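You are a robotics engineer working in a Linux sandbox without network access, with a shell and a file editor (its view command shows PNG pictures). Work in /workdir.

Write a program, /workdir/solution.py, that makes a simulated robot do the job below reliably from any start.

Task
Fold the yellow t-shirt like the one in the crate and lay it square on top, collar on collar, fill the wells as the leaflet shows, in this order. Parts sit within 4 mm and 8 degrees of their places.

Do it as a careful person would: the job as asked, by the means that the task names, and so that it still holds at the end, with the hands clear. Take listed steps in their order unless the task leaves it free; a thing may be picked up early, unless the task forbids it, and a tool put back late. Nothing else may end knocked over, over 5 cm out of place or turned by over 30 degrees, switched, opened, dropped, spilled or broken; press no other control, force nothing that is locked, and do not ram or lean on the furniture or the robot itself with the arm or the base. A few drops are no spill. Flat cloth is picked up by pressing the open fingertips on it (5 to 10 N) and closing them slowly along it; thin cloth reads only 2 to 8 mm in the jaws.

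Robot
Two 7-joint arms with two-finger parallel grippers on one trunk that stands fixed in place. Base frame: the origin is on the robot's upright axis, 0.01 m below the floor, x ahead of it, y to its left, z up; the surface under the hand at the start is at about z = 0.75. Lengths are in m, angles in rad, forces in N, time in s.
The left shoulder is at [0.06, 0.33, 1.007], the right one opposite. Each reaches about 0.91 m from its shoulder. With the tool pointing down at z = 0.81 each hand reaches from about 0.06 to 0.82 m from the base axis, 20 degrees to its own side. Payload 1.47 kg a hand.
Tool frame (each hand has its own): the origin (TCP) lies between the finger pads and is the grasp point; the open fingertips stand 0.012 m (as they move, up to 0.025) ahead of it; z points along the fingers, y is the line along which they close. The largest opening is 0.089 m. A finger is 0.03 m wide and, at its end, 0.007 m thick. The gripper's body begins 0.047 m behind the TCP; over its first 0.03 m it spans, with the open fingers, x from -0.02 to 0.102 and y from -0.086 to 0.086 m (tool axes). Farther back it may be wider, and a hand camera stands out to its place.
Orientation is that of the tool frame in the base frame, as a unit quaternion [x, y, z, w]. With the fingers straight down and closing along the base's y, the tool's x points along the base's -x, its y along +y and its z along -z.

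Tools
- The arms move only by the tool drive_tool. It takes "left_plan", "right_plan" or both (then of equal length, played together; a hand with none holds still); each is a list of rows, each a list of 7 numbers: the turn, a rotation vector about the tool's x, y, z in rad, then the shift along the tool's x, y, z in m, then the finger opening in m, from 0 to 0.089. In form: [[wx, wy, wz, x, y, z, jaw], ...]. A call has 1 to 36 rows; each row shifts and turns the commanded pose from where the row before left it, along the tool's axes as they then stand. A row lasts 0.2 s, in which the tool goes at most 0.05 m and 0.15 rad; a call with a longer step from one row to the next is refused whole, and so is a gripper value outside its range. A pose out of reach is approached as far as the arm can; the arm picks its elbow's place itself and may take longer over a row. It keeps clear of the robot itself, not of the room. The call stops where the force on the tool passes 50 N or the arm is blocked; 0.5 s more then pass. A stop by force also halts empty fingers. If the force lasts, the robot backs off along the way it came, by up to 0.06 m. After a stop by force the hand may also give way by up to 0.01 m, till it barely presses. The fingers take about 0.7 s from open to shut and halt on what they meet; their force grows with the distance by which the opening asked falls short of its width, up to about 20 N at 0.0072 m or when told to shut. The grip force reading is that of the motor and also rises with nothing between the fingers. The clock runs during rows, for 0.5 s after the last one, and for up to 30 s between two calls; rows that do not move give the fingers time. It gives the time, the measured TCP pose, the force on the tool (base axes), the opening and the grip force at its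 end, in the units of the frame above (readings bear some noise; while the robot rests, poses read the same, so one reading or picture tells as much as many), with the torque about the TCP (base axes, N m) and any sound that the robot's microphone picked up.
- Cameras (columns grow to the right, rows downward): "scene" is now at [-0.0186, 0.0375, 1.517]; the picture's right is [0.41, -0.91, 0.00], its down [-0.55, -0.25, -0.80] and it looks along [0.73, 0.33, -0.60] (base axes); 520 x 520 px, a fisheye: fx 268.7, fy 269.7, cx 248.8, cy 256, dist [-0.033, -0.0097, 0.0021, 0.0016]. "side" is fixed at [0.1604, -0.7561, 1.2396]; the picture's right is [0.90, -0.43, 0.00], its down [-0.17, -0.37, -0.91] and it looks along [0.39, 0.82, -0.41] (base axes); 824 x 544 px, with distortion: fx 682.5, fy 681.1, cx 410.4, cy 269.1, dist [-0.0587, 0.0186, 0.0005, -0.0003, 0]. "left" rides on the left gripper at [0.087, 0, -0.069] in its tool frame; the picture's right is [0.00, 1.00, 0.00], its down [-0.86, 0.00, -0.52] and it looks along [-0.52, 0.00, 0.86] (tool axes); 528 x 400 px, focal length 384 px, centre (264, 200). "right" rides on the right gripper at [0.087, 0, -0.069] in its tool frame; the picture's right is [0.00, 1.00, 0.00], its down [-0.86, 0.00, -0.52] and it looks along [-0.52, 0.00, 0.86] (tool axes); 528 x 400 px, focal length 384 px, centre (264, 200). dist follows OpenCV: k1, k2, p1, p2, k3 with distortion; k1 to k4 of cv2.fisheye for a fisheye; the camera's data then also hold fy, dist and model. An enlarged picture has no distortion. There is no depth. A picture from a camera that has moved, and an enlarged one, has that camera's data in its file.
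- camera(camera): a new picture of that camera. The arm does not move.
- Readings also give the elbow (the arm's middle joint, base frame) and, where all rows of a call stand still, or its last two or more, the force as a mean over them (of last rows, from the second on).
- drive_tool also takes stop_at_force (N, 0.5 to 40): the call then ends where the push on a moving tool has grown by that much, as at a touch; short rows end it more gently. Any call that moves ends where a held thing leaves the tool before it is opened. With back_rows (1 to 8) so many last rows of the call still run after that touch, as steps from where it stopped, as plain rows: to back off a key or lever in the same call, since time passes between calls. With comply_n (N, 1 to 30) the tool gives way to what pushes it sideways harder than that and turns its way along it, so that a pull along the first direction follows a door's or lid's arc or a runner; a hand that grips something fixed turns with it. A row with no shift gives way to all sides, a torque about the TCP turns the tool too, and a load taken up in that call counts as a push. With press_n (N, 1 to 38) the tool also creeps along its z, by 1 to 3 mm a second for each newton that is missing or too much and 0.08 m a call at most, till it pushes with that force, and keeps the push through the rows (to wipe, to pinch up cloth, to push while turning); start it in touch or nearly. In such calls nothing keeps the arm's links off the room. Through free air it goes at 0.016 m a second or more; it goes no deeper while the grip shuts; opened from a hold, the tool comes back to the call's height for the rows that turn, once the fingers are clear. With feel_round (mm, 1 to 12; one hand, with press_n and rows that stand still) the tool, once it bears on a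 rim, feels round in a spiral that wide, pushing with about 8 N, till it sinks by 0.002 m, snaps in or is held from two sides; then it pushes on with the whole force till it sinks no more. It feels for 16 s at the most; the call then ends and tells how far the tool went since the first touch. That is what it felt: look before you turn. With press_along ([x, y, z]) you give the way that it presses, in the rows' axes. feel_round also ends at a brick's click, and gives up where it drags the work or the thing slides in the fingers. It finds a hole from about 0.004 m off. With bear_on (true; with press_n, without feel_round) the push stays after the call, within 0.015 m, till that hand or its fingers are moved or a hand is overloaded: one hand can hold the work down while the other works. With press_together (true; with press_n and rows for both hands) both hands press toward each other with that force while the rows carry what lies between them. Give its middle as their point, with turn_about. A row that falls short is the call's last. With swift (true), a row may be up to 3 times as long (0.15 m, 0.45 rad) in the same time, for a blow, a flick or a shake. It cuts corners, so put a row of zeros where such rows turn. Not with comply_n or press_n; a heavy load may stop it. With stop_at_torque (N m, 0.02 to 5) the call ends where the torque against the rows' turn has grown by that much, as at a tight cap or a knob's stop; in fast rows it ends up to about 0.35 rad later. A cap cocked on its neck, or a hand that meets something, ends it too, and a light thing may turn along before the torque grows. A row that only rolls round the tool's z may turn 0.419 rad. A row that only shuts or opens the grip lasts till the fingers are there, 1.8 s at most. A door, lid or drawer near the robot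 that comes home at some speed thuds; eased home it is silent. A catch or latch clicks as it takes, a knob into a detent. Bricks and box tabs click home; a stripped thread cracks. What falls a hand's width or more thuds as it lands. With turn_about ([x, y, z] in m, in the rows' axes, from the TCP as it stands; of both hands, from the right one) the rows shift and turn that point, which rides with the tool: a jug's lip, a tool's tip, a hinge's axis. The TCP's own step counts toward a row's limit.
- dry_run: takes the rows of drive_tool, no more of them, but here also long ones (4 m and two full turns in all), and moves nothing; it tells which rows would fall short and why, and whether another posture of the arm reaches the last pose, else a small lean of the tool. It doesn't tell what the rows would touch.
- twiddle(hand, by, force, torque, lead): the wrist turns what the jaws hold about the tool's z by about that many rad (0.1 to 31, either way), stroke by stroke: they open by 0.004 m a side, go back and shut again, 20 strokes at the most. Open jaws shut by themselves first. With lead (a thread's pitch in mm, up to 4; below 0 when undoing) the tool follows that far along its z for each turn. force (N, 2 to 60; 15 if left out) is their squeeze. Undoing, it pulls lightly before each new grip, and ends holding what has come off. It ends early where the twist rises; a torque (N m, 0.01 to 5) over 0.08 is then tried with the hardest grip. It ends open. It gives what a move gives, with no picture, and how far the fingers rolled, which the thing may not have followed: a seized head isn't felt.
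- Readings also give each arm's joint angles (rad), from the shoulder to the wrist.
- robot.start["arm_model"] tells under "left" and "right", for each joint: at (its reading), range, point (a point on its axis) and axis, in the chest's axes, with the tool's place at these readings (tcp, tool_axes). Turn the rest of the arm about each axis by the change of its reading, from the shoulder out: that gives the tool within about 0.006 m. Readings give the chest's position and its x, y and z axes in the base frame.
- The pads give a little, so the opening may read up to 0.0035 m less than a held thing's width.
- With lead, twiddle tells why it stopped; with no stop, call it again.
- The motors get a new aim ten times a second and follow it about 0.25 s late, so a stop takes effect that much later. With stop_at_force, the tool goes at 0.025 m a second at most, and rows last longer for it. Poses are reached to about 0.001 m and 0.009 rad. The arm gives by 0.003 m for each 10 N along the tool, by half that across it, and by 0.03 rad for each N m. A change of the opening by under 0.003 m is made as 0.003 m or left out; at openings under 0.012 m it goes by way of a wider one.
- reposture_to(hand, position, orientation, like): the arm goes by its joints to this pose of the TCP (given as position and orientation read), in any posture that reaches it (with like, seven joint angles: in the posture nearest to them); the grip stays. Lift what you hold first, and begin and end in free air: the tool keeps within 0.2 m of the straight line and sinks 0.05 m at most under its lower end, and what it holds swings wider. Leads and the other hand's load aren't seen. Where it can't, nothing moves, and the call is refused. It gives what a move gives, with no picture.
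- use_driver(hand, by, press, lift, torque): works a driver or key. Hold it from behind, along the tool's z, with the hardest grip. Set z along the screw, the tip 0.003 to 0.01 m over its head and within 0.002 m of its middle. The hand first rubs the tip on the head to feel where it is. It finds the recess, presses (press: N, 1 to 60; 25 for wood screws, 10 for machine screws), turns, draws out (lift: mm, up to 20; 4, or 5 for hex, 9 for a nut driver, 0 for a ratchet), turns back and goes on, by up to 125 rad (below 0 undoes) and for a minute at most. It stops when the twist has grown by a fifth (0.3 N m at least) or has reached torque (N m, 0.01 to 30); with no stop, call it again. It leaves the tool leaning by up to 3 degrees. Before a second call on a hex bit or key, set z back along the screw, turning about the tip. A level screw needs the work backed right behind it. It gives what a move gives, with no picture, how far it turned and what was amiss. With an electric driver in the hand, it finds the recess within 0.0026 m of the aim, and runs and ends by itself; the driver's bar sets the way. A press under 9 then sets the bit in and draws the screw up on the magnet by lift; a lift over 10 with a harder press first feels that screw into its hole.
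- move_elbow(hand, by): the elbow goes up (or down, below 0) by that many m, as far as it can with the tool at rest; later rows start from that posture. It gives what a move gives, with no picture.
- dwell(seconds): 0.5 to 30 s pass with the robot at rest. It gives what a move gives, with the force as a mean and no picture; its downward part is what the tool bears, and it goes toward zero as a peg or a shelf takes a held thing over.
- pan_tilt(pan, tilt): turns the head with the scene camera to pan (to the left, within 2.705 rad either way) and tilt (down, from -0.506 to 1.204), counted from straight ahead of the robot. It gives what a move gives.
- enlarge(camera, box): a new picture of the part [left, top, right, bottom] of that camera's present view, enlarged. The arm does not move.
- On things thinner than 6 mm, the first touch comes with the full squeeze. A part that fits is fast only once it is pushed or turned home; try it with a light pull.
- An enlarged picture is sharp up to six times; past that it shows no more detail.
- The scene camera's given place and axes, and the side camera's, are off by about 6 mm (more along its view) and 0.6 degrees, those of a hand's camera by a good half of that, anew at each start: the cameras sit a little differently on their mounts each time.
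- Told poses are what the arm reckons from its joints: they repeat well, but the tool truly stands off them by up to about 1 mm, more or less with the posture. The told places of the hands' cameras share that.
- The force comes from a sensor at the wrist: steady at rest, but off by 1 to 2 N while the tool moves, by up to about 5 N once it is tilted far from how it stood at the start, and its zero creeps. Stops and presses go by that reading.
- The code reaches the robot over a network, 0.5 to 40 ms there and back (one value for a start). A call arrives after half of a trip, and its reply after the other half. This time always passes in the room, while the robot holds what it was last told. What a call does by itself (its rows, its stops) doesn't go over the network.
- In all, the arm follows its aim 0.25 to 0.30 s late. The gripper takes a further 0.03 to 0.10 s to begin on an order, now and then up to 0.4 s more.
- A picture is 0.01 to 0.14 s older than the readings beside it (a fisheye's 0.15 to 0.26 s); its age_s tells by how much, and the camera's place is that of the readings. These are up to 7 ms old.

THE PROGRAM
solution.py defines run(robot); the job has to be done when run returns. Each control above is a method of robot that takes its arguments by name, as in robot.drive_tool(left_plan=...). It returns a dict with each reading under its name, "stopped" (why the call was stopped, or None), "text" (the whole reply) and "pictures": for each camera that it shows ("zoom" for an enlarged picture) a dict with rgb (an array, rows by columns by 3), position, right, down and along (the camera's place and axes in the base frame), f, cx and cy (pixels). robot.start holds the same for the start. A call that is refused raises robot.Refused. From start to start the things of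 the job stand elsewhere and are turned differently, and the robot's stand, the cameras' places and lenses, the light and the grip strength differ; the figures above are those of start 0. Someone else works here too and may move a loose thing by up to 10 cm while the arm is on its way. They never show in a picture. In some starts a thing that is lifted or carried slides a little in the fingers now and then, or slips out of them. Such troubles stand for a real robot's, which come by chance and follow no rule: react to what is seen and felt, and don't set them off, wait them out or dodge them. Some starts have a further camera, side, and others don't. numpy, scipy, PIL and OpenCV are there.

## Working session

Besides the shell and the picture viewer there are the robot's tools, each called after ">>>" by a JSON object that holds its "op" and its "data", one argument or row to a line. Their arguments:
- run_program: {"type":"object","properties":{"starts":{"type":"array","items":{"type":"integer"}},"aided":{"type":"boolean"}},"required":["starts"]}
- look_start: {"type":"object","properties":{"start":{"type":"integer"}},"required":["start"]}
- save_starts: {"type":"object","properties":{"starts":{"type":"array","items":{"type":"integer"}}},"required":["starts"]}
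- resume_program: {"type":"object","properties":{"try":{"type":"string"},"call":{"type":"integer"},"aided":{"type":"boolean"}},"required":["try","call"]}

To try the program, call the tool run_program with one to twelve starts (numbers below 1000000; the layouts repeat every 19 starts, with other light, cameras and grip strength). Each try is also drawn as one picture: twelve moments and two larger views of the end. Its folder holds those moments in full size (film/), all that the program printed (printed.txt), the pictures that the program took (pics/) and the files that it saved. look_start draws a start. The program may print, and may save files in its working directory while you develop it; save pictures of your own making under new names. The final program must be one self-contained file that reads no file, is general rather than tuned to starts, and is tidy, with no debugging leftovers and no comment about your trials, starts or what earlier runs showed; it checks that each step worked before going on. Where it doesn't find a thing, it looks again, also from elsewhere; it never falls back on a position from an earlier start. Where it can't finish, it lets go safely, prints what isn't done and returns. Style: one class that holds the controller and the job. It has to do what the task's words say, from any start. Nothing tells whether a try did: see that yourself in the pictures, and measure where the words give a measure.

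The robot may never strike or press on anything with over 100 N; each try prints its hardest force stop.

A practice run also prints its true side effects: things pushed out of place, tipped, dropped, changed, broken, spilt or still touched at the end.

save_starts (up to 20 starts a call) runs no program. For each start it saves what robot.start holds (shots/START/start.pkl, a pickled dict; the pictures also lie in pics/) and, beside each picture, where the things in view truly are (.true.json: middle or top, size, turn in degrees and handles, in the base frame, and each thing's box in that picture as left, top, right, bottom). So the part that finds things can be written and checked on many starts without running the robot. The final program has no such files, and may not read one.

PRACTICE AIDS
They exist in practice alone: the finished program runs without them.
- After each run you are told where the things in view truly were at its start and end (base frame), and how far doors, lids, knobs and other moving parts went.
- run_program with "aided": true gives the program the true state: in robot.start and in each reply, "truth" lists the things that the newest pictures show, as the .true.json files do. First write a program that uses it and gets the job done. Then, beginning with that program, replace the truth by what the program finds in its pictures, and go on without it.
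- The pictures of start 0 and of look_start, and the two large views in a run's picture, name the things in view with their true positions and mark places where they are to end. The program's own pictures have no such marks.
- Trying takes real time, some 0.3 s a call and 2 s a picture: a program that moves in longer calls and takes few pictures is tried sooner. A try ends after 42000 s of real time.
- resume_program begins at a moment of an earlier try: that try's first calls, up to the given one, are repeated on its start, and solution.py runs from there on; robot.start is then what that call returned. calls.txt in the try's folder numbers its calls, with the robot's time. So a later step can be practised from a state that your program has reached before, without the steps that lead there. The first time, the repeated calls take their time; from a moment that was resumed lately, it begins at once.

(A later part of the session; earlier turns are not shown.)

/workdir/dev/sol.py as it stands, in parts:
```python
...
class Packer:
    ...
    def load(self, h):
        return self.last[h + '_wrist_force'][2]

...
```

View /workdir/tmp/a.png

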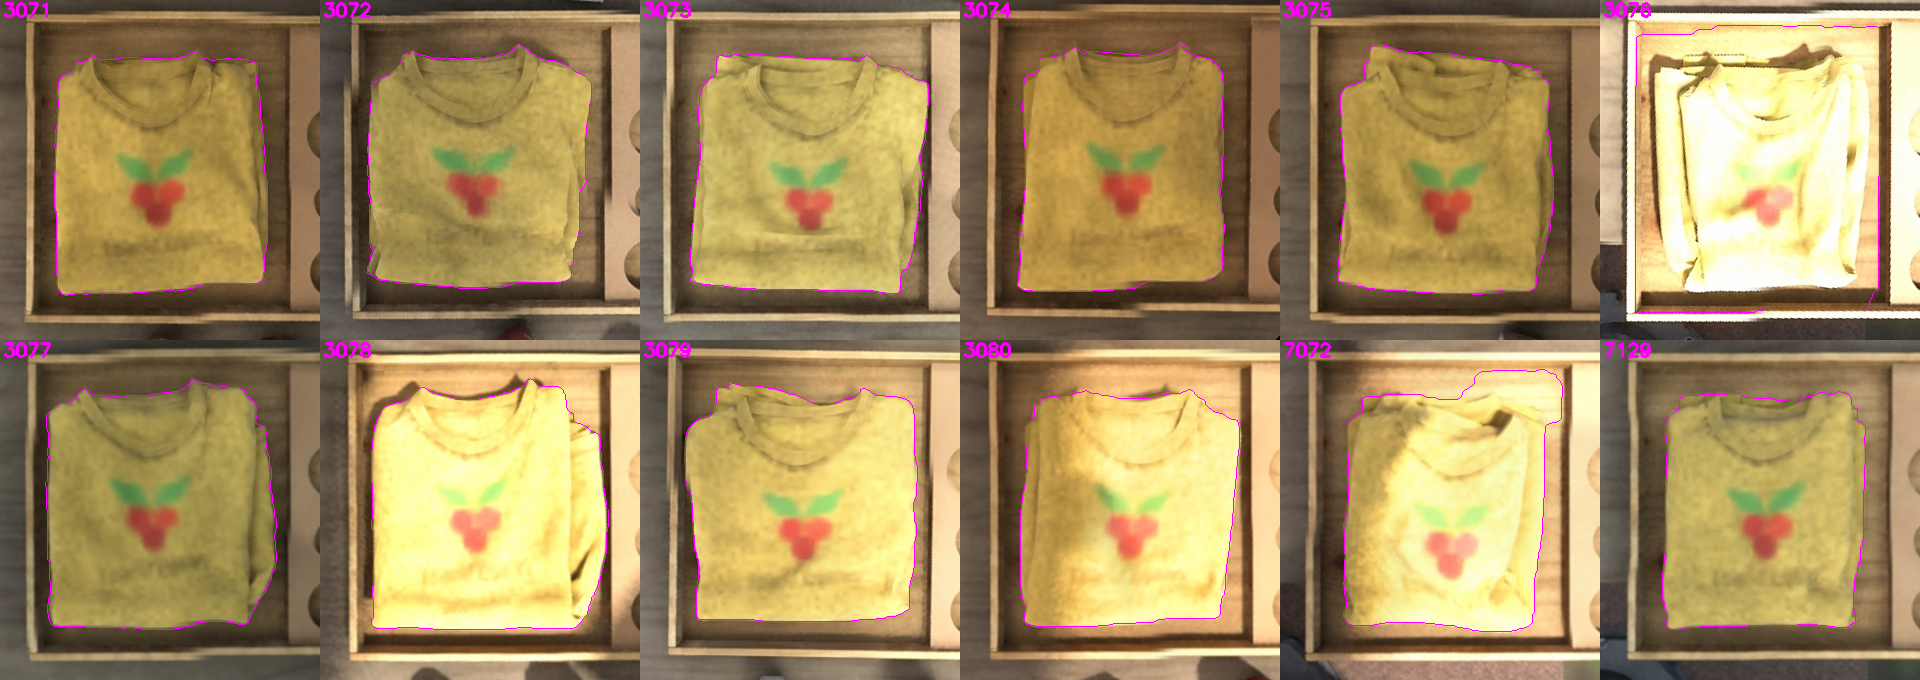

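```bash
cd /workdir && cat dev/collar.py; python dev/collar.py '066_*' 12; cp tmp/a.png tmp/b.png; cat src/45_cloth.py
```

```text
"""collar.py RUNGLOB cols : collar place on packet and pile, hem offset at the half fold"""
import sys
sys.path.insert(0,'/workdir/dev')
from meas import *
def U(a,c,lo=0.25):
    t=np.linspace(lo,np.pi-lo,40);p=np.stack([-c*np.sin(t),a*np.cos(t)],1);return p,np.arctan2(np.cos(t)/a,-np.sin(t)/c)
SH=[np.concatenate(v) for v in zip(U(0.060,0.074),U(0.044,0.056))]
def collar(b,sh,frame,z):
    f,s=next(b.matches(sh,{z:SH},at(outward(frame,[0.115,0]),frame[2]),(0.03,0.045),np.arange(-0.2,0.21,0.1),0.0015))
    return np.array([*inward(frame,f[:2]),f[2]-frame[2],s]),f
def one(d):
    cv2.setNumThreads(1)
    st=stages(d)
    if not st: return None
    b,obs,pk,sh=st;o=dict(d=d.split('start')[-1])
    im,k,P=silhouette(b,sh,b.pile(),0.036);o.update(measures(k,P))
    c,f=collar(b,sh,b.pile(),0.04);o['cx'],o['cy'],_,o['cs']=c;o['own']=c[1]-(o['left']+o['right'])/2
    im=im.copy();i=((inward(b.pile(),outward(f,SH[0]))-P[0,0])/C).astype(int);im[tuple(i.T)]=255,0,255
    b.cloth=b.cloth_in(pk[-1]);g,span=b.near_corners(0.035,0.017);fr,sz=b.box(b.bench[b.cloth]);o['pW']=sz[1];o['gturn']=g[2]-fr[2]
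    q=inward(g,b.bench[b.cloth]);far=q[abs(q[:,0]-0.175)<0.01,1];o['shear']=(far.max()+far.min())/2
    mid=q[abs(q[:,0]-0.09)<0.02,1];o['midL'],o['midR']=mid.max(),mid.min();o['span']=span
    n0,n1=[int(s['name'].split('_')[0]) for s in (obs[-1][1],pk[-1][0])]
    F=sorted([(int(f.split('/')[-1].split('_')[0]),f) for f in glob.glob(d+'/pics/*t.png')]);F=[x for x in F if n0<x[0]<n1]
    two=[[shot(a[1]),shot(c[1])] for a,c in zip(F,F[1:]) if c[0]-a[0]==1][-1];it=iter(two);b.picture=lambda h:next(it)
    eye=np.mean([b.camera(s)[0] for s in two],0)
    try: hem=b.find_hem(eye[0]-0.02)
    except RuntimeError: hem=eye*np.nan
    o['hemy'],o['hemt'],o['hemx']=hem[1]-eye[1],hem[2],hem[0]-eye[0]
    cl=b.bench[b.cloth_in(obs[-1])];fr,sz=b.box(cl);q=inward(fr,cl)
    m=[(lambda v:(v.max()+v.min())/2 if len(v) else np.nan)(q[abs(q[:,0]-x)<0.01,1]) for x in(-0.19,-0.02,0.2)];o['bow']=m[2]-m[1]+(m[0]-m[1]);o['sturn']=fr[2];o['sy']=fr[1]-eye[1]
    im=np.ascontiguousarray(im[::-1,::-1,::-1]);cv2.putText(im,o['d'],(3,16),0,0.6,(255,0,255),2)
    return o,im
if __name__=='__main__':
    from multiprocessing import Pool
    D=[d for p in sys.argv[1].split(',') for d in sorted(glob.glob('/workdir/runs/'+p))];cols=int(sys.argv[2])
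    Rs=[r for r in Pool(2).map(one,D,1) if r];pickle.dump([r[0] for r in Rs],open('/workdir/tmp/collar.pkl','wb'))
    keys='W own cy cx cs pW gturn shear midL midR hemy hemt bow sturn sy'.split()
    print('        ',' '.join('%5s'%k for k in keys))
    for o,_ in Rs: print(o['d'].rjust(5),'%2d'%(int(o['d'])%19),' '.join('%5.0f'%(1000*o[k]) for k in keys))
    w=1900//cols;ims=[cv2.resize(r[1],(w,w*340//320),interpolation=cv2.INTER_AREA) for r in Rs];ims+=[0*ims[0]]*(-len(ims)%cols)
    cv2.imwrite('/workdir/tmp/a.png',np.vstack([np.hstack(ims[i:i+cols]) for i in range(0,len(ims),cols)]))
             W   own    cy    cx    cs    pW gturn shear  midL  midR  hemy  hemt   bow sturn    sy
 3071 12   213     7     6   111   285   195   -26    -0    94   -94    -3   -31   -17    20    16
 3072 13   224    13    13   118   219   194   -62    -1   102   -83    24    11     4    30    -2
 3073 14   239    -3   -14   102   262   203    45   -19   100  -101    20    41     2   -50    41
 3074 15   207    -7    -9   123   212   190   -22    -5    89   -92    37    71   -24    10    18
 3075 16   216    -0    -6   103   246   203    16   -13    99  -108    17    43     3   -40    36
 3076 17   263   -10    -8   104   334   185   -26     9    93   -94    27     3   nan     0    14
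 3077 18   231    17    16   127   244   200   -19    -9    97  -100     2   -11    -4    50    46
 3078  0   237    17     7   123   319   210    42    -8    98  -116   -16   -22   -44     0    24
 3079  1   235    -4    -4   113   265   196   -63     5    99   -94    53    42   -51   -20    23
 3080  2   219    -7   -17   118   311   193    -6    -5   101   -92    19    33     1     0    17
 7072  4   219   -11   -24   101   247   186    41   -16    84  -101    -6     8   nan    20    26
 7129  4   203    -4    -9   117   222   185    12    -6    91   -94    12    18   nan    90    20

    # ------------------------------------------------------------------ handling the shirt

    def level_way(self, h, places, z, yaw, jaw, lean=0.0, most=1.1):
        """Heading and lean, near those asked, that put both fingertips evenly on each of the places."""
        options = sorted((abs(turn) + 1.5 * abs(other - lean), yaw + turn, other)
                         for turn in np.arange(-1, 1.01, 0.1) for other in np.arange(-0.4, most + 0.01, 0.05))
        for reach, (_, yaw, lean) in product((WRIST_REACH, WRIST_REACH + 0.007), options):
            ways = [self.tips_at(xy, z, tool(yaw, lean), jaw) for xy in places]
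            if all(self.stretch(h, *way[:2]) < reach and self.clearance(way, self.obstacles('shirt')) > -0.003 for way in ways):
                return yaw, lean
        raise RuntimeError('the shirt is out of reach')

    def touch(self, ways, force):
        """Set fingertips down near way points, one hand after the other. Gives the way points that press with force."""
        self.travel({h: (p + UP * 0.04, R, jaw) for h, (p, R, jaw) in ways.items()}, 0.12, 0.05)
        pressed = {}
        for h, (p, R, jaw) in ways.items():
            idle = self.load(h)
            self.go(h, (p - UP * 0.02, R, jaw), step=0.004, stop_at_force=3)
            pressed[h] = self.pose(h)[0] - UP * np.clip(force - self.load(h) + idle, -8, force) * 0.0003, R, jaw
            self.note('touch', h, self.pose(h)[0] - p, self.load(h) - idle)
        return pressed

    def bear_down(self, h, way, *onward, **options):
        """Press the fingertips on the cloth at a way point, and keep pressing through the further ones."""
        start = self.touch({h: way}, 7)[h]
        self.go(h, start, start, start, *((at(p[:2], start[0][2]), R, jaw) for p, R, jaw in onward), step=0.015, rest=1,
                press_n=self.V.get('press', 6), press_along=way[1].inv().apply(-UP).tolist(), **options)
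        self.note('bear', h, self.pose(h)[0][2] - start[0][2], self.axes.inv().apply(self.last[h + '_wrist_force']))

    def pinch(self, grips, jaw=0.05, cant=0.0, z=0.0, most=1.1):
        """Pinch up cloth at {hand: (place, heading of the tool)}. Gives the headings used."""
        poses = {h: self.level_way(h, [xy], z, yaw, jaw, cant, most) for h, (xy, yaw) in grips.items()}

        def way(h, deeper):
            xy, (yaw, lean) = grips[h][0], poses[h]
            return self.tips_at(xy + deeper * self.inland(xy) + np.clip(0.04 * lean, -0.009, 0.009) * ray(yaw), z, tool(yaw, lean), jaw)

        for force, deeper in ((5, 0.0), (7, 0.012), (9, 0.024)):
            ways = self.touch({h: way(h, deeper) for h in grips if h not in self.holding}, force)
            self.move({h: [(p, R, jaw), (p - R.apply(UP) * (self.tip(0) - self.tip(jaw)), R, 0.0)] for h, (p, R, _) in ways.items()})
            self.note('pinch', {h: (np.round(grips[h][0], 3).tolist(), np.round(poses[h], 2).tolist(), self.width(h)) for h in grips})
            self.holding |= {h for h in ways if self.width(h) > 0.0013}
            if self.holding >= set(grips):
                return {h: poses[h][0] for h in grips}
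        raise RuntimeError('the fingers have missed the cloth')

    def lead(self, ways, **options):
        """Move with cloth in the fingers, and check that it is still there."""
        self.move(ways, **options)
        self.note('lead', [(np.round(self.pose(h)[0] - ways[h][-1][0], 3).tolist(), self.width(h), np.round(self.last[h + '_joint angles'], 1).tolist()) for h in ways])
        if min(map(self.width, ways)) < 0.0004:
            raise RuntimeError('the cloth has slipped from the fingers')

    def let_go(self, *hands, jaw=0.03):
        self.holding -= set(hands)
        self.move({h: [self.shifted(h, UP * z, jaw) for z in (0.002, 0.004, 0.09)] for h in hands})

    def abreast(self, span, yaws, *stops):
        """Way points for both hands, span apart, at stops (frame of their middle, height, least lean)."""
        def way(h, frame, z, lean):
            xy = outward(np.array(frame), [0, SIDE[h] * span / 2])
            for yaw in np.linspace(frame[2] + yaws[h], self.bearing(h, xy), 16)[:8]:
                turned = self.over(h, xy, z, yaw, 0.0, lean)
                if self.clearance(turned, self.obstacles('shirt')) > 0.004:
                    break
            return turned

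        return {h: [way(h, *stop) for stop in stops] for h in HANDS}

    def fan_out(self, place, yaw, twist):
        """Lift the shirt by a tip till it hangs free, turn it, and lay it out toward the left.
        Gives the points that it then covers."""
        yaw = self.pinch(dict(left=(place, yaw)), 0.06)['left']
        y, turned = self.line, 0.2 + twist
        self.lead(dict(left=[self.over('left', xy, z, yaw + share * (turned - yaw)) for xy, z, share in (
            (place, 0.1, 0), ((place + [0.14, y]) / 2, 0.45, 0.3), ((0.08, y + 0.04), 0.58, 0.65), ((0.238, y - 0.21), 0.58, 1))]), rest=4)
        self.lead(dict(left=[self.over('left', xy, z, turned) for xy, z in (
            ((0.226, y + 0.03), 0.29), ((0.214, y + 0.27), 0.04), ((0.21, y + 0.35), 0.012))]), step=0.1)
        self.let_go('left')
        return self.observe((0.22, self.line + 0.08))

    def within_reach(self, grips):
        """Where a tip is too far for the right hand, slide it nearer. Gives the grips on the tips as they then lie."""
        tips = {h: grips[h][0] for h in HANDS}
        excess = self.distance('right', tips['right']) - 0.81
        if excess < 0.06:
            return grips
        outs = {h: -self.inland(tips[h]) for h in HANDS}
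        shift, place = -excess * ray(self.bearing('right', tips['right'])), tips['right'] - 0.055 * outs['right']
        self.slide_cloth(place, place + shift)
        cloth = self.observe((0.2, self.line))
        tips['right'] = tips['right'] + shift
        return {h: self.corner(cloth, cloth[np.argmax(cloth @ outs[h] - 0.5 * norm(cloth - tips[h]))]) for h in HANDS}

    def hang_up(self, grips):
        """Lift the shirt by two tips and stretch it between the hands. Gives their distance."""
        yaws, square = self.pinch(grips), dict(left=0.0, right=0.0)
        (left, _), (right, _) = (grips[h] for h in HANDS)
        frame, aloft = at((left + right) / 2, heading(left - right) - np.pi / 2), ((0.2, self.line, 0), 0.43, 0)
        ways = self.abreast(min(0.44, norm(left - right)), {h: yaws[h] - frame[2] for h in HANDS}, (frame, 0.1, 0))
        self.lead({h: ways[h] + high for h, high in self.abreast(min(0.43, norm(left - right)), square, aloft).items()})
        self.lead(self.abreast(0.53, square, aloft), stop_at_force=3)
        span = norm(self.fingertips('left') - self.fingertips('right')) - 0.015
        self.note('span', span)
        return span

    def spread(self, grips, by_cuffs=True):
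        """Hang the shirt up and lay it out toward the robot: as far as the bench's edge if it hangs by its cuffs,
        else just far enough to show its corners. Where the right hand cannot reach far, it is laid askew."""
        span, y, skew = self.hang_up(self.within_reach(grips)), self.line, 0.0
        x = self.depth('right', y - span / 2 - 0.08, 0.89)
        y -= np.clip(2 * (self.distance('right', (0.35, y - span / 2)) - 0.85), 0, 0.08 if x > 0.31 else 0.05)
        if not by_cuffs or span < 0.45:
            x = min(0.3, x - 0.03)
            stops = (0, 0.33, 0), (x - 0.07, 0.38 - x, 0.3), (x - 0.07, 0.015, 0.3)
        else:
            if x < 0.31:
                skew = -np.arcsin(min(0.6, (0.37 - x) / (span / 2)))
            x = x - 0.02 - np.sin(skew) * span / 2 if skew else 0.385
            stops = (0.01, 0.36, 0), (0.19, 0.18, 0.4), (0.32, 0.05, 0.4), (0.355, 0.012, 0.3)
            if not self.print_shows(np.array([0.2, self.line, 0.38])):
                stops = stops[0], (0.19, 0.2, 0.4), (0.335, 0.115, 0.3), (0.235, 0.01, 0.3), (0.355, 0.008, 0.3)
        ways = self.abreast(span, dict(left=0.0, right=0.0), *((at(outward(np.array([x, y, skew]), [-back, 0]), skew), z, lean)
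                                                               for back, z, lean in ((0, 0.4, 0), *stops)))
        self.lead({h: way[:1] for h, way in ways.items()}, rest=3, slack=0.04)
        self.lead({h: way[1:] for h, way in ways.items()})
        self.let_go(*HANDS)

    def brush_open(self, frame):
        """Hold the shirt down with one hand and brush its turned-back top over the bench's edge with the other."""
        bearing = self.bearing('right', (0.25, frame[1] - 0.09))
        pin = outward(frame, [0.25 - frame[0], -0.09 if bearing > 0.35 else -0.14])
        pin -= max(0.0, self.distance('right', pin) - 0.865) * ray(bearing)
        self.bear_down('right', self.over('right', pin, 0.0, bearing, 0.024, 0.8), bear_on=True)
        self.holding.add('right')
        for x, y in ((0.168, 0), (0.118, 0.11), (0.108, -0.08)):
            start = outward(frame, [x - frame[0], y])
            start[0] -= max(0.0, 0.13 - inward(at(pin, bearing), start)[1]) / np.sin(bearing)
            if start[0] < 0.02:
                continue
            end = np.array([-0.025, start[1] + 0.3 * y])
            ways = [self.over('left', xy, z, np.pi / 2, 0.016) for xy, z in ((start, 0.05), (start, 0.008), (end, 0.008))]
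            self.travel(dict(left=ways[0]), 0.07)
            self.go('left', *ways[1:], step=0.025, slack=0.05)
            self.note('pin', self.load('right'))
        self.turn_back(frame, pin)
        self.holding.clear()
        self.go('right', self.shifted('right', UP * 0.1))

    def turn_back(self, frame, pin):
        """Where the shirt has been dragged round the hand that holds it down, slide it back onto the bench."""
        def angle(cloth):
            return heading(cloth[np.argmax(cloth @ [1, 1])] - pin)

        before, goal = angle(self.bench[self.cloth]), outward(frame, [-0.12, 0.115])
        for _ in range(2):
            turn = angle(self.observe((0.26, frame[1] + 0.14), 0.5)) - before
            self.note('DRAGGED', turn)
            if turn < 0.07:
                break
            self.slide_cloth(outward(at(pin, turn), goal - pin), goal, -turn)

    def slide_cloth(self, place, goal, turn=0.0):
        """Press open fingertips on the shirt and slide it over the bench."""
        h = self.handier(place, goal)
        yaw, lean = self.level_way(h, [place, goal], 0.0, 0.0, 0.085)
        self.bear_down(h, *(self.tips_at(xy, 0.0, tool(yaw + share * turn, lean), 0.085) for xy, share in ((place, -0.5), (goal, 0.5))))
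        self.go(h, self.shifted(h, UP * 0.15))

    def handier(self, *places):
        """The left hand, unless the places are far for it and less so for the right one."""
        return min(HANDS, key=lambda h: max(0.8, *(self.distance(h, xy) for xy in places)))

    def fold_depth(self, y, side):
        """The greatest depth at which a hand can fold in a side of the shirt whose middle lies at y."""
        return max(min(self.depth(h, y + side * 0.165, 0.87), self.depth(h, y + side * 0.044, 0.885)) for h in HANDS)

    def shunt(self, frame):
        """Turn the shirt straighter by pulling it at the end that has room, so that the rest trails."""
        if frame[0] < 0.385:
            place = outward(frame, [-0.07, 0.12 * np.sign(frame[2])])
            self.slide_cloth(place, place + min(0.15, 0.38 - place[0]) * ray(0.7 * frame[2]), -0.6 * frame[2])
        else:
            self.slide_cloth(outward(frame, [-0.28, 0]), np.array([0.078, frame[1]]), -frame[2])

    def open_top(self):
        """Where the shirt's body lies flat, turn it straight, open its top and draw it onto the bench
        as far as leaves its hem in reach. Gives what fit_shirt gives."""
        (frame, body, top), shunted, drawn = self.fit_shirt(), False, False
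        for _ in range(7):
            self.note('FIT', frame, body, top)
            y = np.clip(frame[1], self.line - 0.02, max(self.line, frame[1] - 0.05))
            goal = np.array([np.clip(min(self.fold_depth(y, side) for side in (1, -1)) + 0.05, 0.415, HEM), y])
            if body > 0.02 + 0.02 * (shunted or drawn):
                break
            shunted = not drawn and (abs(frame[2]) > 0.2 or (shunted and frame[0] >= 0.385))
            if shunted:
                self.shunt(frame)
            elif frame[0] - 0.1 * abs(frame[2]) > goal[0] - 0.025:
                break
            else:
                if frame[0] < 0.39 and not drawn:
                    self.brush_open(frame)
                hold = np.array([-max(0.09, self.distance(self.nearer(goal), goal) - 0.84), np.clip(0.35 * frame[2], -0.1, 0.1)])
                self.slide_cloth(outward(frame, hold), goal + hold, -frame[2])
                drawn = True
            self.observe((0.24, y))
            frame, body, top = self.fit_shirt()
        return frame, body, top

    def unfold(self):
        """Bring the shirt to lie flat on its face, with its collar toward the robot. Gives its frame.
        It is spread by its cuffs where they show, and else fanned out from a tip and spread by the fan's ends."""
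        self.observe((0.22, self.line + 0.12))
        fans, spreads = cycle(((LEFT, 0.0), (FAR + 0.4 * LEFT, 0.0), (LEFT, -np.pi), (-LEFT, 0.0))), 0
        for _ in range(self.V.get('rounds', 16)):
            frame, body, top = self.open_top()
            cloth, face_up = self.bench[self.cloth], body < 0.02 and self.face_up()
            if body < 0.015 and top < 0.03 and not face_up:
                return frame
            cuffs = None if face_up or spreads == 2 else self.cuffs(cloth)
            spreads = spreads + 1 if cuffs else 0
            self.note('ROUND', 'cuffs' if cuffs else 'flip' if face_up else 'fan')
            if cuffs:
                self.spread(cuffs)
            elif self.heaped:
                self.heaped = False
                cloth = self.fan_out(*self.loose_end(cloth), -np.pi)
                self.spread(self.fan_tips(cloth), by_cuffs=not self.face_up())
            else:
                toward, twist = (-LEFT, 0.0) if face_up else next(fans)
                for _ in range(5):
                    cloth = self.fan_out(*self.corner(cloth, cloth[np.argmax(cloth @ toward)]), twist)
                    apex, toward, twist = cloth[np.argmax(cloth @ LEFT)], -LEFT, 0.0
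                    if face_up or norm(cloth - apex).max() > 0.49:
                        break
                end = cloth[np.argmax(norm(cloth - apex) - 0.5 * np.maximum(norm(cloth - self.shoulder('right')[:2]), 0.92))]
                self.spread(dict(left=self.corner(cloth, apex), right=self.corner(cloth, end, 0.0)), by_cuffs=False)
            self.observe((0.2, self.line))
        raise RuntimeError('the shirt does not come to lie flat')

    def fold_over(self, start, end, stroke):
        """Pinch the cloth's edge, lay it over in an arc and stroke it down."""
        h = self.handier(start, end)
        yaw, lean = self.level_way(h, [start, end], 0.0, wrap(heading(end - start) + np.pi / 2, np.pi), 0.05, 0.35 * (start[0] > 0.38))
        self.pinch({h: (start, yaw)}, cant=lean)
        R, top = self.pose(h)[1], 0.42 * norm(end - start)
        self.lead({h: [self.tips_at(start + share * (end - start), 0.013 + rise * top, R, 0.0)
                       for share, rise in ((0.04, 0.25), (0.18, 0.65), (0.5, 1), (0.82, 0.5), (1, 0))]})
        if stroke:
            self.holding.clear()
            on = end + 0.035 * unit(end - start)
            self.go(h, *(self.tips_at(xy, z, R, 0.024) for xy, z in ((end, 0.012), (end, 0.011), (on, 0.011), (on, 0.08))), step=0.03)
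        else:
            self.let_go(h)

    def next_fold(self, frame, shirt, side, count):
        """Start and end of the next fold, after so many, of one side of the shirt, whose points are given with that side
        toward +y, and whether it is the sleeve's. None once the side is straight."""
        reach = self.fold_depth(frame[1], side) - outward(frame, [0, side * 0.165])[0]
        (x, edge), hem, first = shirt[np.argmax(shirt @ [0.05, 1])], shirt[np.argmax(shirt @ [1, 1]), 0], count == 0
        sleeve = not first and x < -0.25 and edge > 0.16
        self.note('EDGE', side, count, x, edge)
        if sleeve:
            x, end = shirt[np.argmax(shirt @ [-0.3, 1]), 0] + 0.035, (-0.304, -0.035 + 0.006 * side)
        elif edge + 0.05 * x > (0.087 if count == 2 else 0.105):
            x = min(hem - 0.025, reach, hem if first else x)
            end = min(x - (hem + 0.005) * (x > hem - 0.06) - 0.015 * first, reach - 0.015), 0.044 if first else 0.05
        else:
            return None
        return np.array([(x, shirt[abs(shirt[:, 0] - x) < 0.006, 1].max() - 0.008), end]), sleeve

    def fold_sides(self, frame):
        """Fold in the hem's corner, the sleeve and whatever else lies too far out, on one side and then on the other.
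        The opposite edge tells how far the shirt's middle line has crept meanwhile."""
        def flank(side):
            x, y = inward(frame, self.bench[self.cloth]).T
            return side * np.array([np.max(side * y * (abs(x - row) < 0.01)) for row in rows])

        rows, creep = np.linspace(-0.24, -0.04, 5), np.zeros(5)
        for side in (1, -1):
            opposite = flank(-side) - creep
            for n in range(5):
                x, y = inward(frame, self.bench[self.cloth]).T
                fold = self.next_fold(frame, np.stack([x, side * (y - np.interp(x, rows, creep))], 1), side, n)
                if fold is None:
                    break
                (x, y), sleeve = fold[0].T, fold[1]
                self.fold_over(*outward(frame, np.stack([x, side * y + np.interp(x, rows, creep)], 1)), sleeve)
                self.observe((0.24, frame[1]))
                creep = np.clip(flank(-side) - opposite, -0.035, 0.035)
        if frame[0] < HEM - 0.024:
            y = self.box(self.bench[self.cloth])[0][1]
            goal = np.array([min(HEM - 0.1, max(self.depth(h, y, 0.86) for h in HANDS)), y])
            self.slide_cloth(goal - (HEM - frame[0]) * FAR, goal)
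            self.observe((0.24, y))
        length, width = self.box(self.bench[self.cloth])[1]
        self.note('STRIP', length, width)
        if length < 0.42 or not 0.16 < width < 0.25:
            raise RuntimeError('the sides have not folded straight')

    def near_corners(self, inset, depth):
        """The frame between the near corners of the cloth, so far from its sides and its end, and their distance."""
        cloth = self.bench[self.cloth]
        frame, size = self.box(cloth)
        x, y = inward(frame, cloth).T
        across = y[abs(x + size[0] / 2 - 0.05) < 0.01]
        span = max(np.ptp(across) - 2 * inset, 0.135)
        left, right = (outward(frame, [x[abs(y - across.mean() - side * (span / 2 - 0.01)) < 0.005].min() + depth,
                                       across.mean() + side * span / 2]) for side in (1, -1))
        return at((left + right) / 2, heading(left - right) - np.pi / 2), span

    def pinch_abreast(self, frame, span, jaw):
        """Pinch with both hands side by side, neither wrist leaning toward the other."""
        self.pinch({h: (outward(frame, [0, SIDE[h] * span / 2]), frame[2] + OUTWARD[h]) for h in HANDS}, jaw, most=0.0)

    def draw_depth(self, y):
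        """How far toward the robot the hands can draw the shirt along a line across the bench."""
        x = self.shoulder('left')[0]
        return max(-0.14, x + 0.65 * (self.depth('left', y + 0.075, 0.27) - x))

    def shift_strip(self, y):
        """Slide the folded strip sideways by turns at its two ends, till it lies near a line across the bench."""
        for _ in range(8):
            cloth = self.bench[self.cloth]
            ends = [cloth[abs(cloth[:, 0] - x) < 0.02].mean(0) for x in np.percentile(cloth[:, 0], [22, 78])]
            place = max(ends, key=lambda end: abs(end[1] - y))
            if abs(place[1] - y) < 0.022:
                break
            shift = np.clip(0.9 * (y - place[1]), -0.08, 0.08)
            self.slide_cloth(place, place + shift * LEFT, shift / 0.29 * np.sign(place[0] - cloth[:, 0].mean()))
            self.observe((0.24, place[1]))

    def bow(self):
        """How far the strip's hem lies to the left of the line through its shoulders and its middle."""
        cloth = self.bench[self.cloth]
        x, y = inward(self.box(cloth)[0], cloth).T
        shoulders, middle, hem = (np.percentile(y[abs(x - row) < 0.015], [0, 100]).mean()
                                  for row in np.linspace(x.min() + 0.045, x.max() - 0.04, 3))
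        return hem - 2 * middle + shoulders

    def fold_in_half(self):
        """Take the strip by both shoulders, draw it back until its hem is in reach, and lay the shoulders on the hem.
        What the hands lack in room to draw back, they make up by lifting. A bowed strip will straighten as it is
        carried, so the shoulders go to where the hem will then be."""
        y = self.box(self.bench[self.cloth])[0][1]
        if abs(y - self.fold_line) > 0.05:
            self.shift_strip(self.fold_line)
        y = y if 0 < y - self.fold_line < 0.05 and self.distance('right', (0.27, y - 0.075)) < 0.83 else self.fold_line
        grip, span = self.near_corners(0.018, 0.014)
        back = self.draw_depth(y)
        lack = max(0.0, back + 0.426 - self.depth('right', y - 0.075, 0.885))
        self.pinch_abreast(grip, span, 0.06)
        arc = (0, 0.04 + 1.3 * lack), (0.035 - 0.1 * lack, 0.077 + 0.8 * lack), (0.13 - 0.4 * lack, 0.11 + 0.3 * lack), (0.31 - lack, 0.11)
        self.lead(self.abreast(span, OUTWARD, (grip, 0.02 + 0.3 * grip[0], 0), *(((back + on, y, 0), z, 0) for on, z in arc)), rest=1)
        hem = self.find_hem(back + 0.33 - lack)
        self.note('HEM', hem, back, lack)
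        gathered = np.clip(6 * sum(map(self.width, HANDS)) - 0.04, 0.0, 0.04)
        aside = np.clip(-0.008 - 0.8 * self.bow(), -0.012, 0.022)
        stops = [(at(outward(hem, [x - gathered, aside]), hem[2]), z, 0) for x, z in ((-0.01, 0.06), (0.015, 0.02))]
        self.lead(self.abreast(span, OUTWARD, *stops), step=0.04, slack=0.04)
        self.let_go(*HANDS)
        if hem[0] < 0.25:
            self.slide_cloth(outward(hem, [-0.07, 0]), np.array([0.195, y + 0.02]), -hem[2])

    def draw_packet_near(self):
        """Where the right hand would not reach the corner of its fold, slide the folded shirt nearer and straighter."""
        for _ in range(3):
            frame = self.find_packet()
            if self.distance('right', outward(frame, [-0.1, -0.07])) < 0.77:
                break
            self.slide_cloth(outward(frame, [-0.03, 0]), np.array([0.135, self.fold_line + 0.01]), -frame[2])

    def lay_aside(self, h):
        """Lift the held shirt clear of everything and put it down in a heap on the free part of the bench."""
        ys = self.line + np.array(dict(left=(0.05, 0.28), right=(-0.1, -0.1))[h])
        stops = (self.fingertips(h)[:2], 0.5), ((0.2, ys[0]), 0.55), ((0.2, ys[1]), 0.05)
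        self.go(h, *(self.over(h, xy, z, self.yaw(h)) for xy, z in stops), slack=np.inf)

    def fetch_shirt(self):
        """Take the shirt away from the crate, whether it lies in it or beside it."""
        if self.cloth is None:
            self.cloth = beyond(self.pile(), PILE[2:], self.bench) < 0
            self.pinch(dict(left=(outward(self.pile(), [-0.06, 0.06]), 0.0)), 0.06, z=PILE_TOP + 0.005)
        else:
            self.pinch(dict(left=self.loose_end(self.observe((0.22, self.line)))), 0.06)
        self.lay_aside('left')
        self.let_go('left')
        self.observe((0.22, self.line + 0.12))

    def lay_on_pile(self):
        """Take the folded shirt by the corners of its fold and lay it on the one in the crate, collar first."""
        frame = self.find_packet()
        grip, span = self.near_corners(0.035, 0.017)
        self.pinch_abreast(grip, span, 0.07)
        self.folded = False
        pile, hang = at(outward(self.pile(), [0.004, 0.005]), self.crate[2]), PILE[2] - 0.041

        def stop(base, x, z):
            return at(outward(base, [PILE[2] / 2 + x, 0]), base[2]), z, 0.0

        high = hang + RIM + 0.03
        self.lead(self.abreast(span, OUTWARD, stop(frame, -hang, 0.04), stop(frame, -0.5 * hang, high),
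                               *(stop(pile, x, high) for x in (-0.03, -0.01, -0.005, -0.005)),
                               *(stop(pile, -0.009 - back * hang, PILE_TOP + 0.012 + rise * hang)
                                 for back, rise in ((-0.02, 1), (0.2, 0.82), (0.6, 0.5), (0.95, 0.12), (1, 0)))), step=0.07)
        self.snap('held')
        self.holding.clear()
        self.move({h: [self.tips_at(self.fingertips(h)[:2] - back * ray(pile[2]), PILE_TOP + z, self.pose(h)[1], 0.045)
                       for back, z in self.V.get('off', ((0.006, 0.015), (0.012, 0.018), (0.014, 0.024), (0.02, 0.05), (0.02, 0.1)))] for h in HANDS}, 0.03)
        self.cloth = None

    def check_pile(self):
        """Check that the shirt keeps to the pile's edges and size, with its print over that of the other."""
        over, berries = self.inspect_pile()
        self.end()
        centred = len(berries) > BERRIES / 3 and abs(np.median(berries, 0) - PRINT).max() < 0.023
        if over.max() > 0.02 or over.sum(0).max() > 0.018 or not centred:
            raise RuntimeError('the shirt does not lie square on the other')
```

```bash
cd /workdir && python dev/stage.py '066_*' 3; cat src/40_clothsee.py | sed -n '/def find_hem/,$p'
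```

```text
    def find_hem(self, limit):
        """The frame of the strip's hem, as the hands see it beyond a depth while they hold the shoulders over it."""
        self.shots = [self.picture(h) for h in HANDS]
        mask = 0
        for shot in self.shots:
            yellow = colours(cv2.GaussianBlur(shot['rgb'], (0, 0), 1.5))['yellow'].astype(np.uint8)
            fingers = (np.array([[-0.1, 0.08], [0.1, 1.0]]) * shot['f'] + shot['centre']).astype(int)
            mask = mask | self.sample(shot, cv2.rectangle(yellow, *fingers.tolist(), 0, -1), at(self.bench, 0.012))
        mask &= (self.bench[..., 0] > limit) & (beyond(self.crate, CRATE[2:], self.bench) > 0.012)
        pieces = [piece for piece in blobs(cv2.morphologyEx(mask, cv2.MORPH_OPEN, disc(4))) if piece.sum() * CELL ** 2 > 0.0005]
        if not pieces:
            raise RuntimeError('the hem does not show')
        cloth = self.bench[np.any(pieces, 0)]
        ys = cloth[:, 1].mean() + np.linspace(-0.05, 0.05, 11)
        slope = np.polyfit(ys, [np.max(cloth[:, 0] * (abs(cloth[:, 1] - y) < 0.005)) for y in ys], 1)[0]
        frame = at(cloth.mean(0), np.clip(-0.7 * slope, -0.25, 0.25))
        x, y = inward(frame, cloth).T
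        end = np.percentile(x, 98)
        return at(outward(frame, [end, np.percentile(y[x > end - 0.05], [1, 99]).mean()]), frame[2])

    def outside(self, points):
        """How far points lie outside the shirt as it was last mapped; below 0 inside it."""
        out, inside = (cv2.distanceTransform(m.astype(np.uint8), cv2.DIST_L2, 5) for m in (~self.cloth, self.cloth))
        index = ((points - self.bench[0, 0]) / CELL).astype(np.float32)
        return CELL * cv2.remap(out - inside, index[None, :, ::-1], None, cv2.INTER_LINEAR, borderMode=cv2.BORDER_REPLICATE)[0]

    def fit_shirt(self):
        """The frame of the spread shirt, and how far its body and its top are from lying flat."""
        half = np.concatenate([np.linspace(a, b, int(norm(b - a) / 0.01), endpoint=False) for a, b in zip(SHIRT, SHIRT[1:])])
        edge = np.concatenate([half, half * [1, -1]])
        body = edge[:, 0] > -0.24
        cloth = self.bench[self.cloth]

        def fit(turn):
            x, y = inward(np.array([0, 0, turn]), cloth).T
            hem = np.percentile(x, 99)
            start = at(outward(np.array([0, 0, turn]), [hem, y[x > hem - 0.2].mean()]), turn)
            frame = least_squares(lambda v: self.outside(outward(start + v - 1, edge[body])), np.ones(3),
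                                  loss='soft_l1', f_scale=0.003, diff_step=0.003).x - 1 + start
            off = abs(self.outside(outward(frame, edge)))
            return frame, np.percentile(off[body], 95), np.percentile(off[~body], 90)

        return min(map(fit, (0.0, -0.3, -0.6)), key=lambda result: result[1])

    @staticmethod
    def corner(cloth, tip, inset=0.008):
        """Where and with what heading of the tool to pinch a corner of the cloth."""
        out = unit(tip - cloth[norm(cloth - tip) < 0.05].mean(0))
        return tip - inset * out, wrap(heading(out) + np.pi / 2, np.pi)

    def inland(self, point):
        """The direction that leads from a point of the shirt's edge into it."""
        cloth = self.bench[self.cloth]
        return unit(cloth[np.argsort(norm(cloth - point))[:600]].mean(0) - point)

    def cuffs(self, cloth):
        """Where and how to pinch the cuffs of a shirt that was spread by two tips, or None. They are those two if the hem
        lies broad across the far side. If one tip lies there, well off the middle, the shirt was held by a diagonal."""
        left, right = (cloth[np.argmax(cloth @ [-0.3, side])] for side in (1, -1))
        x, y = inward(at((left + right) / 2, heading(left - right) - np.pi / 2), cloth).T
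        far = x > x.max() - 0.05
        if norm(left - right) < 0.45 or x.max() < 0.11:
            return None
        if np.ptp(y[far]) < 0.28:
            side = np.sign(y[far].mean())
            tip = np.argmax(x + 0.25 * side * y)
            if abs(y[tip]) < 0.05 or (side < 0 and self.distance('right', cloth[tip]) > 1.02):
                return None
            left, right = (cloth[tip], right) if side > 0 else (left, cloth[tip])
        return dict(left=self.corner(cloth, left), right=self.corner(cloth, right))

    @staticmethod
    def loose_end(cloth):
        """Where and how to pinch the end that sticks farthest out of a heap."""
        out = cloth - cloth.mean(0)
        tip = cloth[np.argmax(norm(out) + 0.3 * out[:, 1])]
        lobe = norm(cloth - tip) < 0.06
        way = ray(heading(out[lobe & (norm(out) > norm(out[lobe]).max() - 0.024)].mean(0)) - 0.06)
        return cloth.mean(0) + way * ((out[lobe] @ way).max() - 0.013), wrap(heading(way) + np.pi / 2, np.pi)

    def fan_tips(self, cloth):
        """Where and how to pinch the apex of the fanned shirt and the end of its nearest long lobe."""
        apex = cloth[cloth[:, 1].argmax()]
        away, angle = norm(cloth - apex), np.arctan2(cloth[:, 0] - apex[0], apex[1] - cloth[:, 1])
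        angles = np.arange(-1.2, 1.2, 0.01)
        reach = np.array([away[abs(angle - a) < 0.01].max(initial=0) for a in angles])
        long = np.minimum(np.where(reach == maximum_filter1d(reach, 9), 0.45, 0.495), away.max() - 0.035)
        cuff = cloth[np.argmax(away * (angle < angles[np.argmax(reach > long)] + 0.07))]
        return dict(left=self.corner(cloth, apex), right=self.corner(cloth, cuff))

    @staticmethod
    def box(cloth):
        """Frame and size of the smallest rectangle round the cloth that lies roughly along the bench's axes."""
        boxes = []
        for turn in np.arange(-0.5, 0.5, 0.01):
            low, high = np.percentile(inward(np.array([0, 0, turn]), cloth), [0.5, 99.5], axis=0)
            boxes.append((np.prod(high - low), turn, outward(np.array([0, 0, turn]), (low + high) / 2), high - low))
        _, turn, middle, size = min(boxes)
        return at(middle, turn), size
```

View /workdir/tmp/a.png

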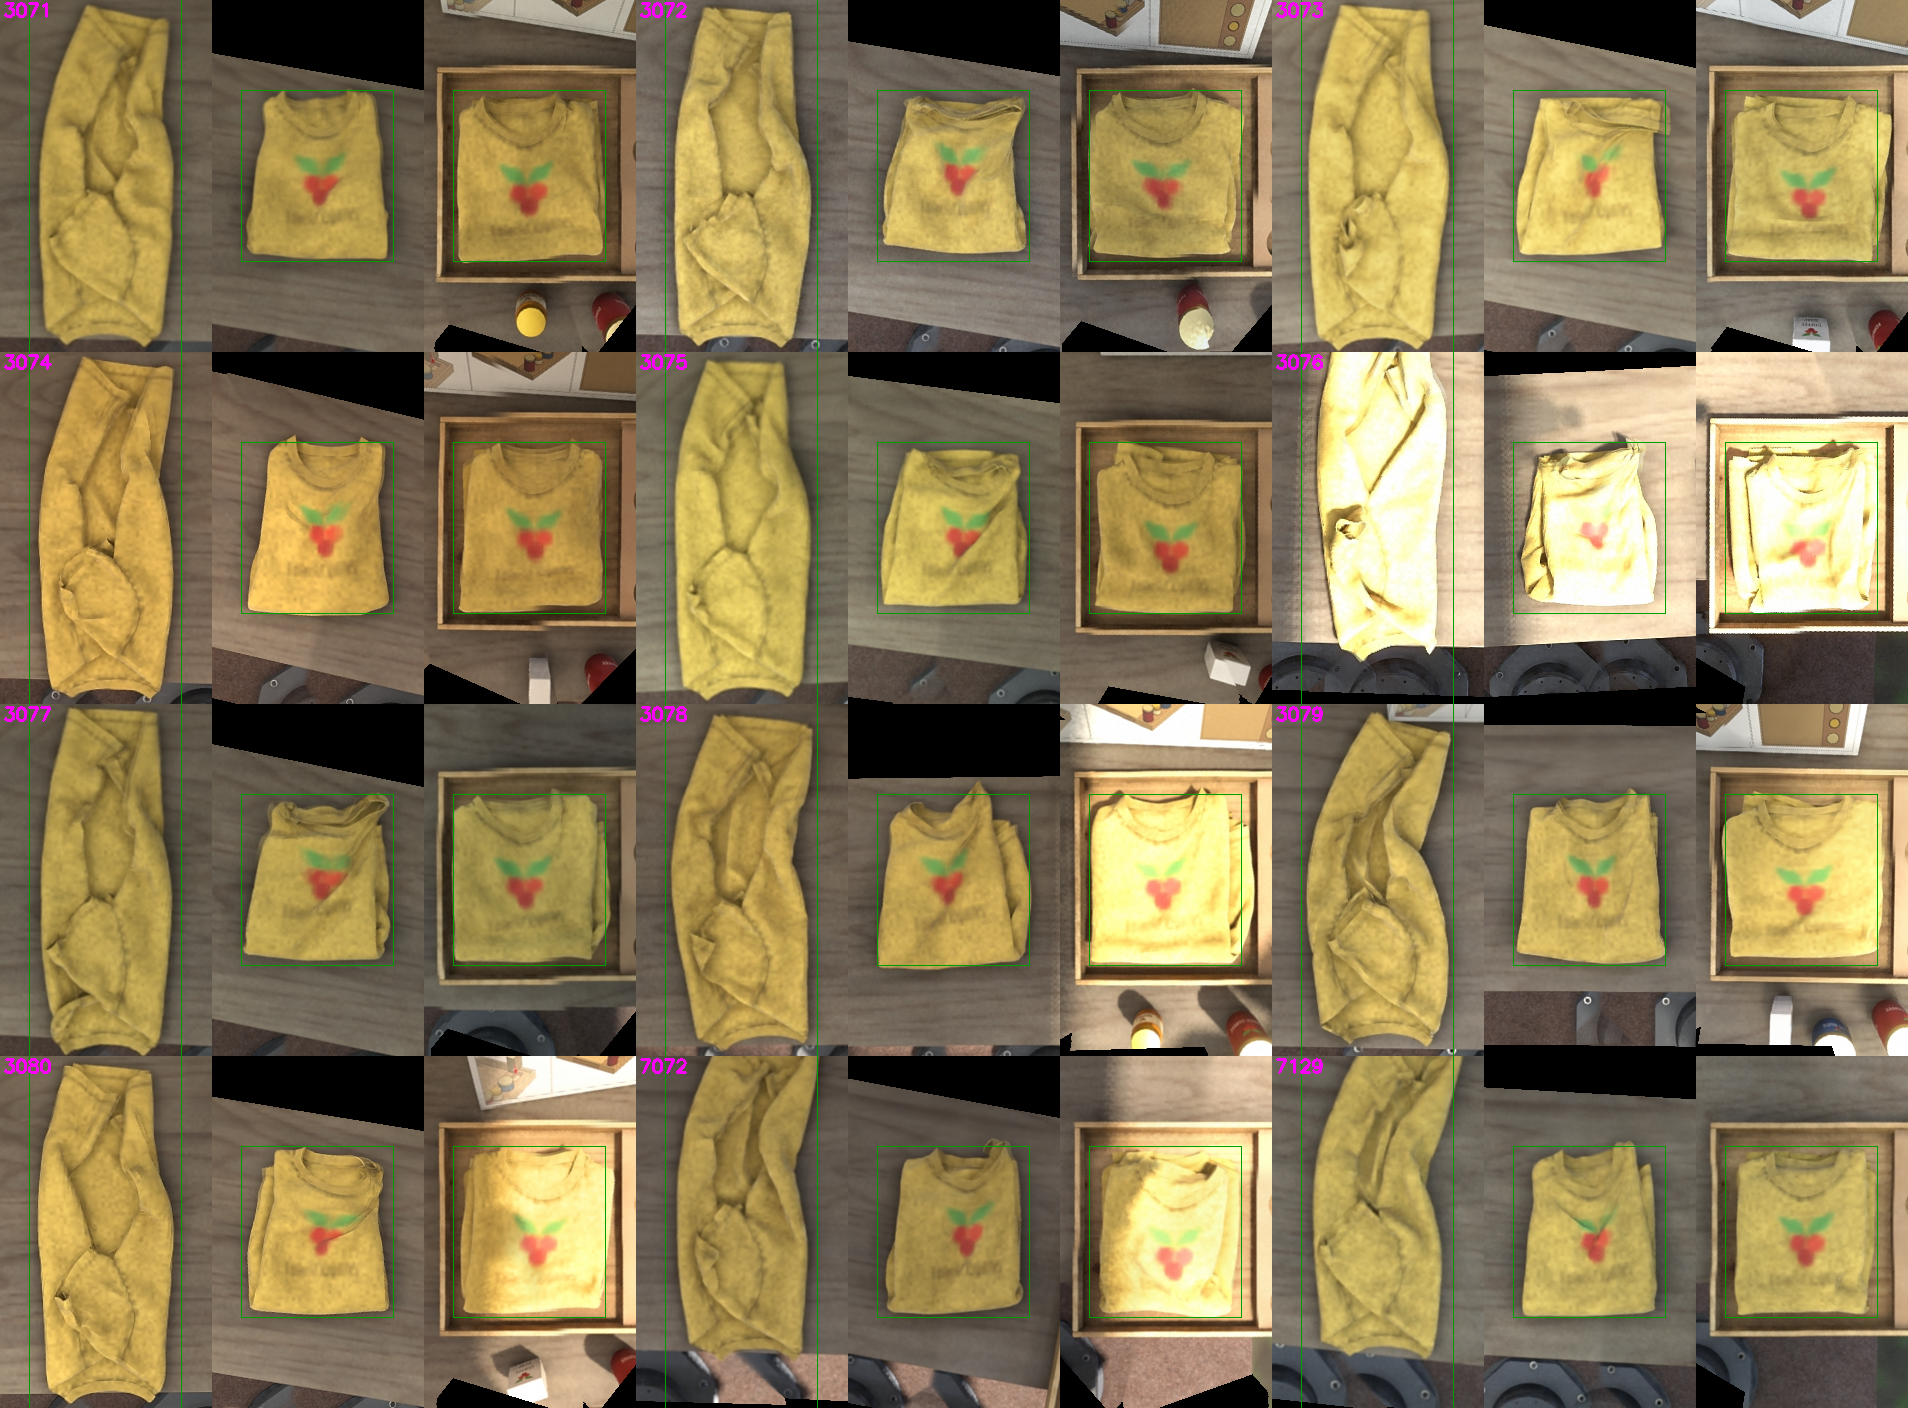

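```bash
cd /workdir && for r in 060 061 062 063 064 066; do d=$(ls -d runs/${r}_* | head -1); echo $r; grep -n "stops = \[(at(outward(hem\|aside = np.clip" $d/solution.py; done; time python dev/collar.py '060_*,061_*,062_*,063_*,064_*,066_*' 12 > tmp/collar_all.txt; cp tmp/collar.pkl tmp/collar_all.pkl; wc -l tmp/collar_all.txt
```

```text
060
1520:        stops = [(at(outward(hem, [x - gathered, 0]), hem[2]), z, 0) for x, z in ((-0.025, 0.06), (0, 0.02))]
061
1520:        stops = [(at(outward(hem, [x - gathered, 0]), hem[2]), z, 0) for x, z in ((-0.025, 0.06), (0, 0.02))]
062
1521:        stops = [(at(outward(hem, [x - gathered, 0]), hem[2]), z, 0) for x, z in ((-0.025, 0.06), (0, 0.02))]
063
1536:        stops = [(at(outward(hem, [x - gathered, 0]), hem[2]), z, 0) for x, z in ((-0.025, 0.06), (0, 0.02))]
064
1545:        aside = np.clip(-0.013 - self.bow(), -0.017, 0.022)
1546:        stops = [(at(outward(hem, [x - gathered, aside]), hem[2]), z, 0) for x, z in ((-0.021, 0.06), (0.004, 0.02))]
066
1546:        aside = np.clip(-0.008 - 0.8 * self.bow(), -0.012, 0.022)
1547:        stops = [(at(outward(hem, [x - gathered, aside]), hem[2]), z, 0) for x, z in ((-0.01, 0.06), (0.015, 0.02))]
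71 tmp/collar_all.txt
real	1m49.724s
user	3m25.086s
sys	0m4.016s
```

```bash
cd /workdir && cat > tmp/q.py <<'E'
import pickle,numpy as np,itertools,glob
R=pickle.load(open('tmp/collar_all.pkl','rb'))
rows=[]
for o in R:
    s=int(o['d'])
    if not np.isfinite([o['bow'],o['hemy']]).all() or o['W']>0.258 or o['cs']<0.17: continue
    o['aside']=0 if s<3059 else np.clip(-0.013-o['bow'],-0.017,0.022) if s<3071 else np.clip(-0.008-0.8*o['bow'],-0.012,0.022)
    rows.append(o)
print(len(rows))
g=lambda k:np.array([o[k] for o in rows])
y=g('own');print('own',y.mean(),y.std())
for lo,hi in((3000,3059),(3059,3071),(3071,3090)):
    m=np.array([lo<=int(o['d'])<hi for o in rows]);print(lo,m.sum(),np.round(1000*y[m].mean(),1),np.round(1000*y[m].std(),1))
K=['aside','bow','hemy','hemt','sturn','sy']
res=[]
for n in (1,2,3,4,5):
    for ks in itertools.combinations(K,n):
        X=np.stack([np.ones(len(y))]+[g(k) for k in ks],1);c=np.linalg.lstsq(X,y,rcond=None)[0];H=X@np.linalg.pinv(X)
        res.append((np.sqrt(np.mean(((y-X@c)/(1-np.diag(H)))**2)),ks,np.round(c,4), np.round(np.sqrt(np.diag(np.linalg.inv(X.T@X)))*np.std(y-X@c),3)))
for r in sorted(res,key=lambda r:r[0])[:8]: print(r)
print([r for r in res if r[1]==('aside','bow')])
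E
python tmp/q.py
```

```text
66
own 0.0019905303030302757 0.011647534988558224
3000 46 2.7 12.0
3059 11 -2.7 10.4
3071 9 3.9 9.5
(np.float64(0.008456931760368585), ('aside', 'bow', 'hemt'), array([ 0.0118,  1.1008,  0.6131, -0.1083]), array([0.002, 0.186, 0.091, 0.025]))
(np.float64(0.00859841952199571), ('aside', 'bow', 'hemt', 'sturn'), array([ 0.0118,  1.0981,  0.6158, -0.1096,  0.0066]), array([0.002, 0.186, 0.091, 0.026, 0.025]))
(np.float64(0.008607275511648603), ('aside', 'bow', 'hemt', 'sy'), array([ 0.0118,  1.1009,  0.6129, -0.108 , -0.002 ]), array([0.002, 0.186, 0.091, 0.028, 0.079]))
(np.float64(0.008635175387683252), ('aside', 'bow', 'hemy', 'hemt'), array([ 0.0117,  1.0936,  0.6138,  0.0229, -0.1183]), array([0.002, 0.189, 0.091, 0.112, 0.055]))
(np.float64(0.00869210093809159), ('aside', 'bow', 'hemy'), array([ 0.0119,  1.1708,  0.6147, -0.1919]), array([0.002, 0.192, 0.094, 0.053]))
(np.float64(0.008755675967157582), ('aside', 'bow', 'hemt', 'sturn', 'sy'), array([ 0.0119,  1.0981,  0.6156, -0.1092,  0.0066, -0.0023]), array([0.002, 0.186, 0.091, 0.029, 0.025, 0.079]))
(np.float64(0.008764984366036814), ('aside', 'bow', 'hemy', 'hemt', 'sturn'), array([ 0.0118,  1.0931,  0.6159,  0.017 , -0.1168,  0.0057]), array([0.002, 0.189, 0.091, 0.115, 0.055, 0.026]))
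(np.float64(0.008794847629081276), ('aside', 'bow', 'hemy', 'hemt', 'sy'), array([ 0.0117,  1.0935,  0.6134,  0.0237, -0.118 , -0.0043]), array([0.002, 0.189, 0.091, 0.113, 0.055, 0.08 ]))
[(np.float64(0.00948548281681514), ('aside', 'bow'), array([0.0099, 1.1448, 0.6456]), array([0.002, 0.21 , 0.102]))]
```

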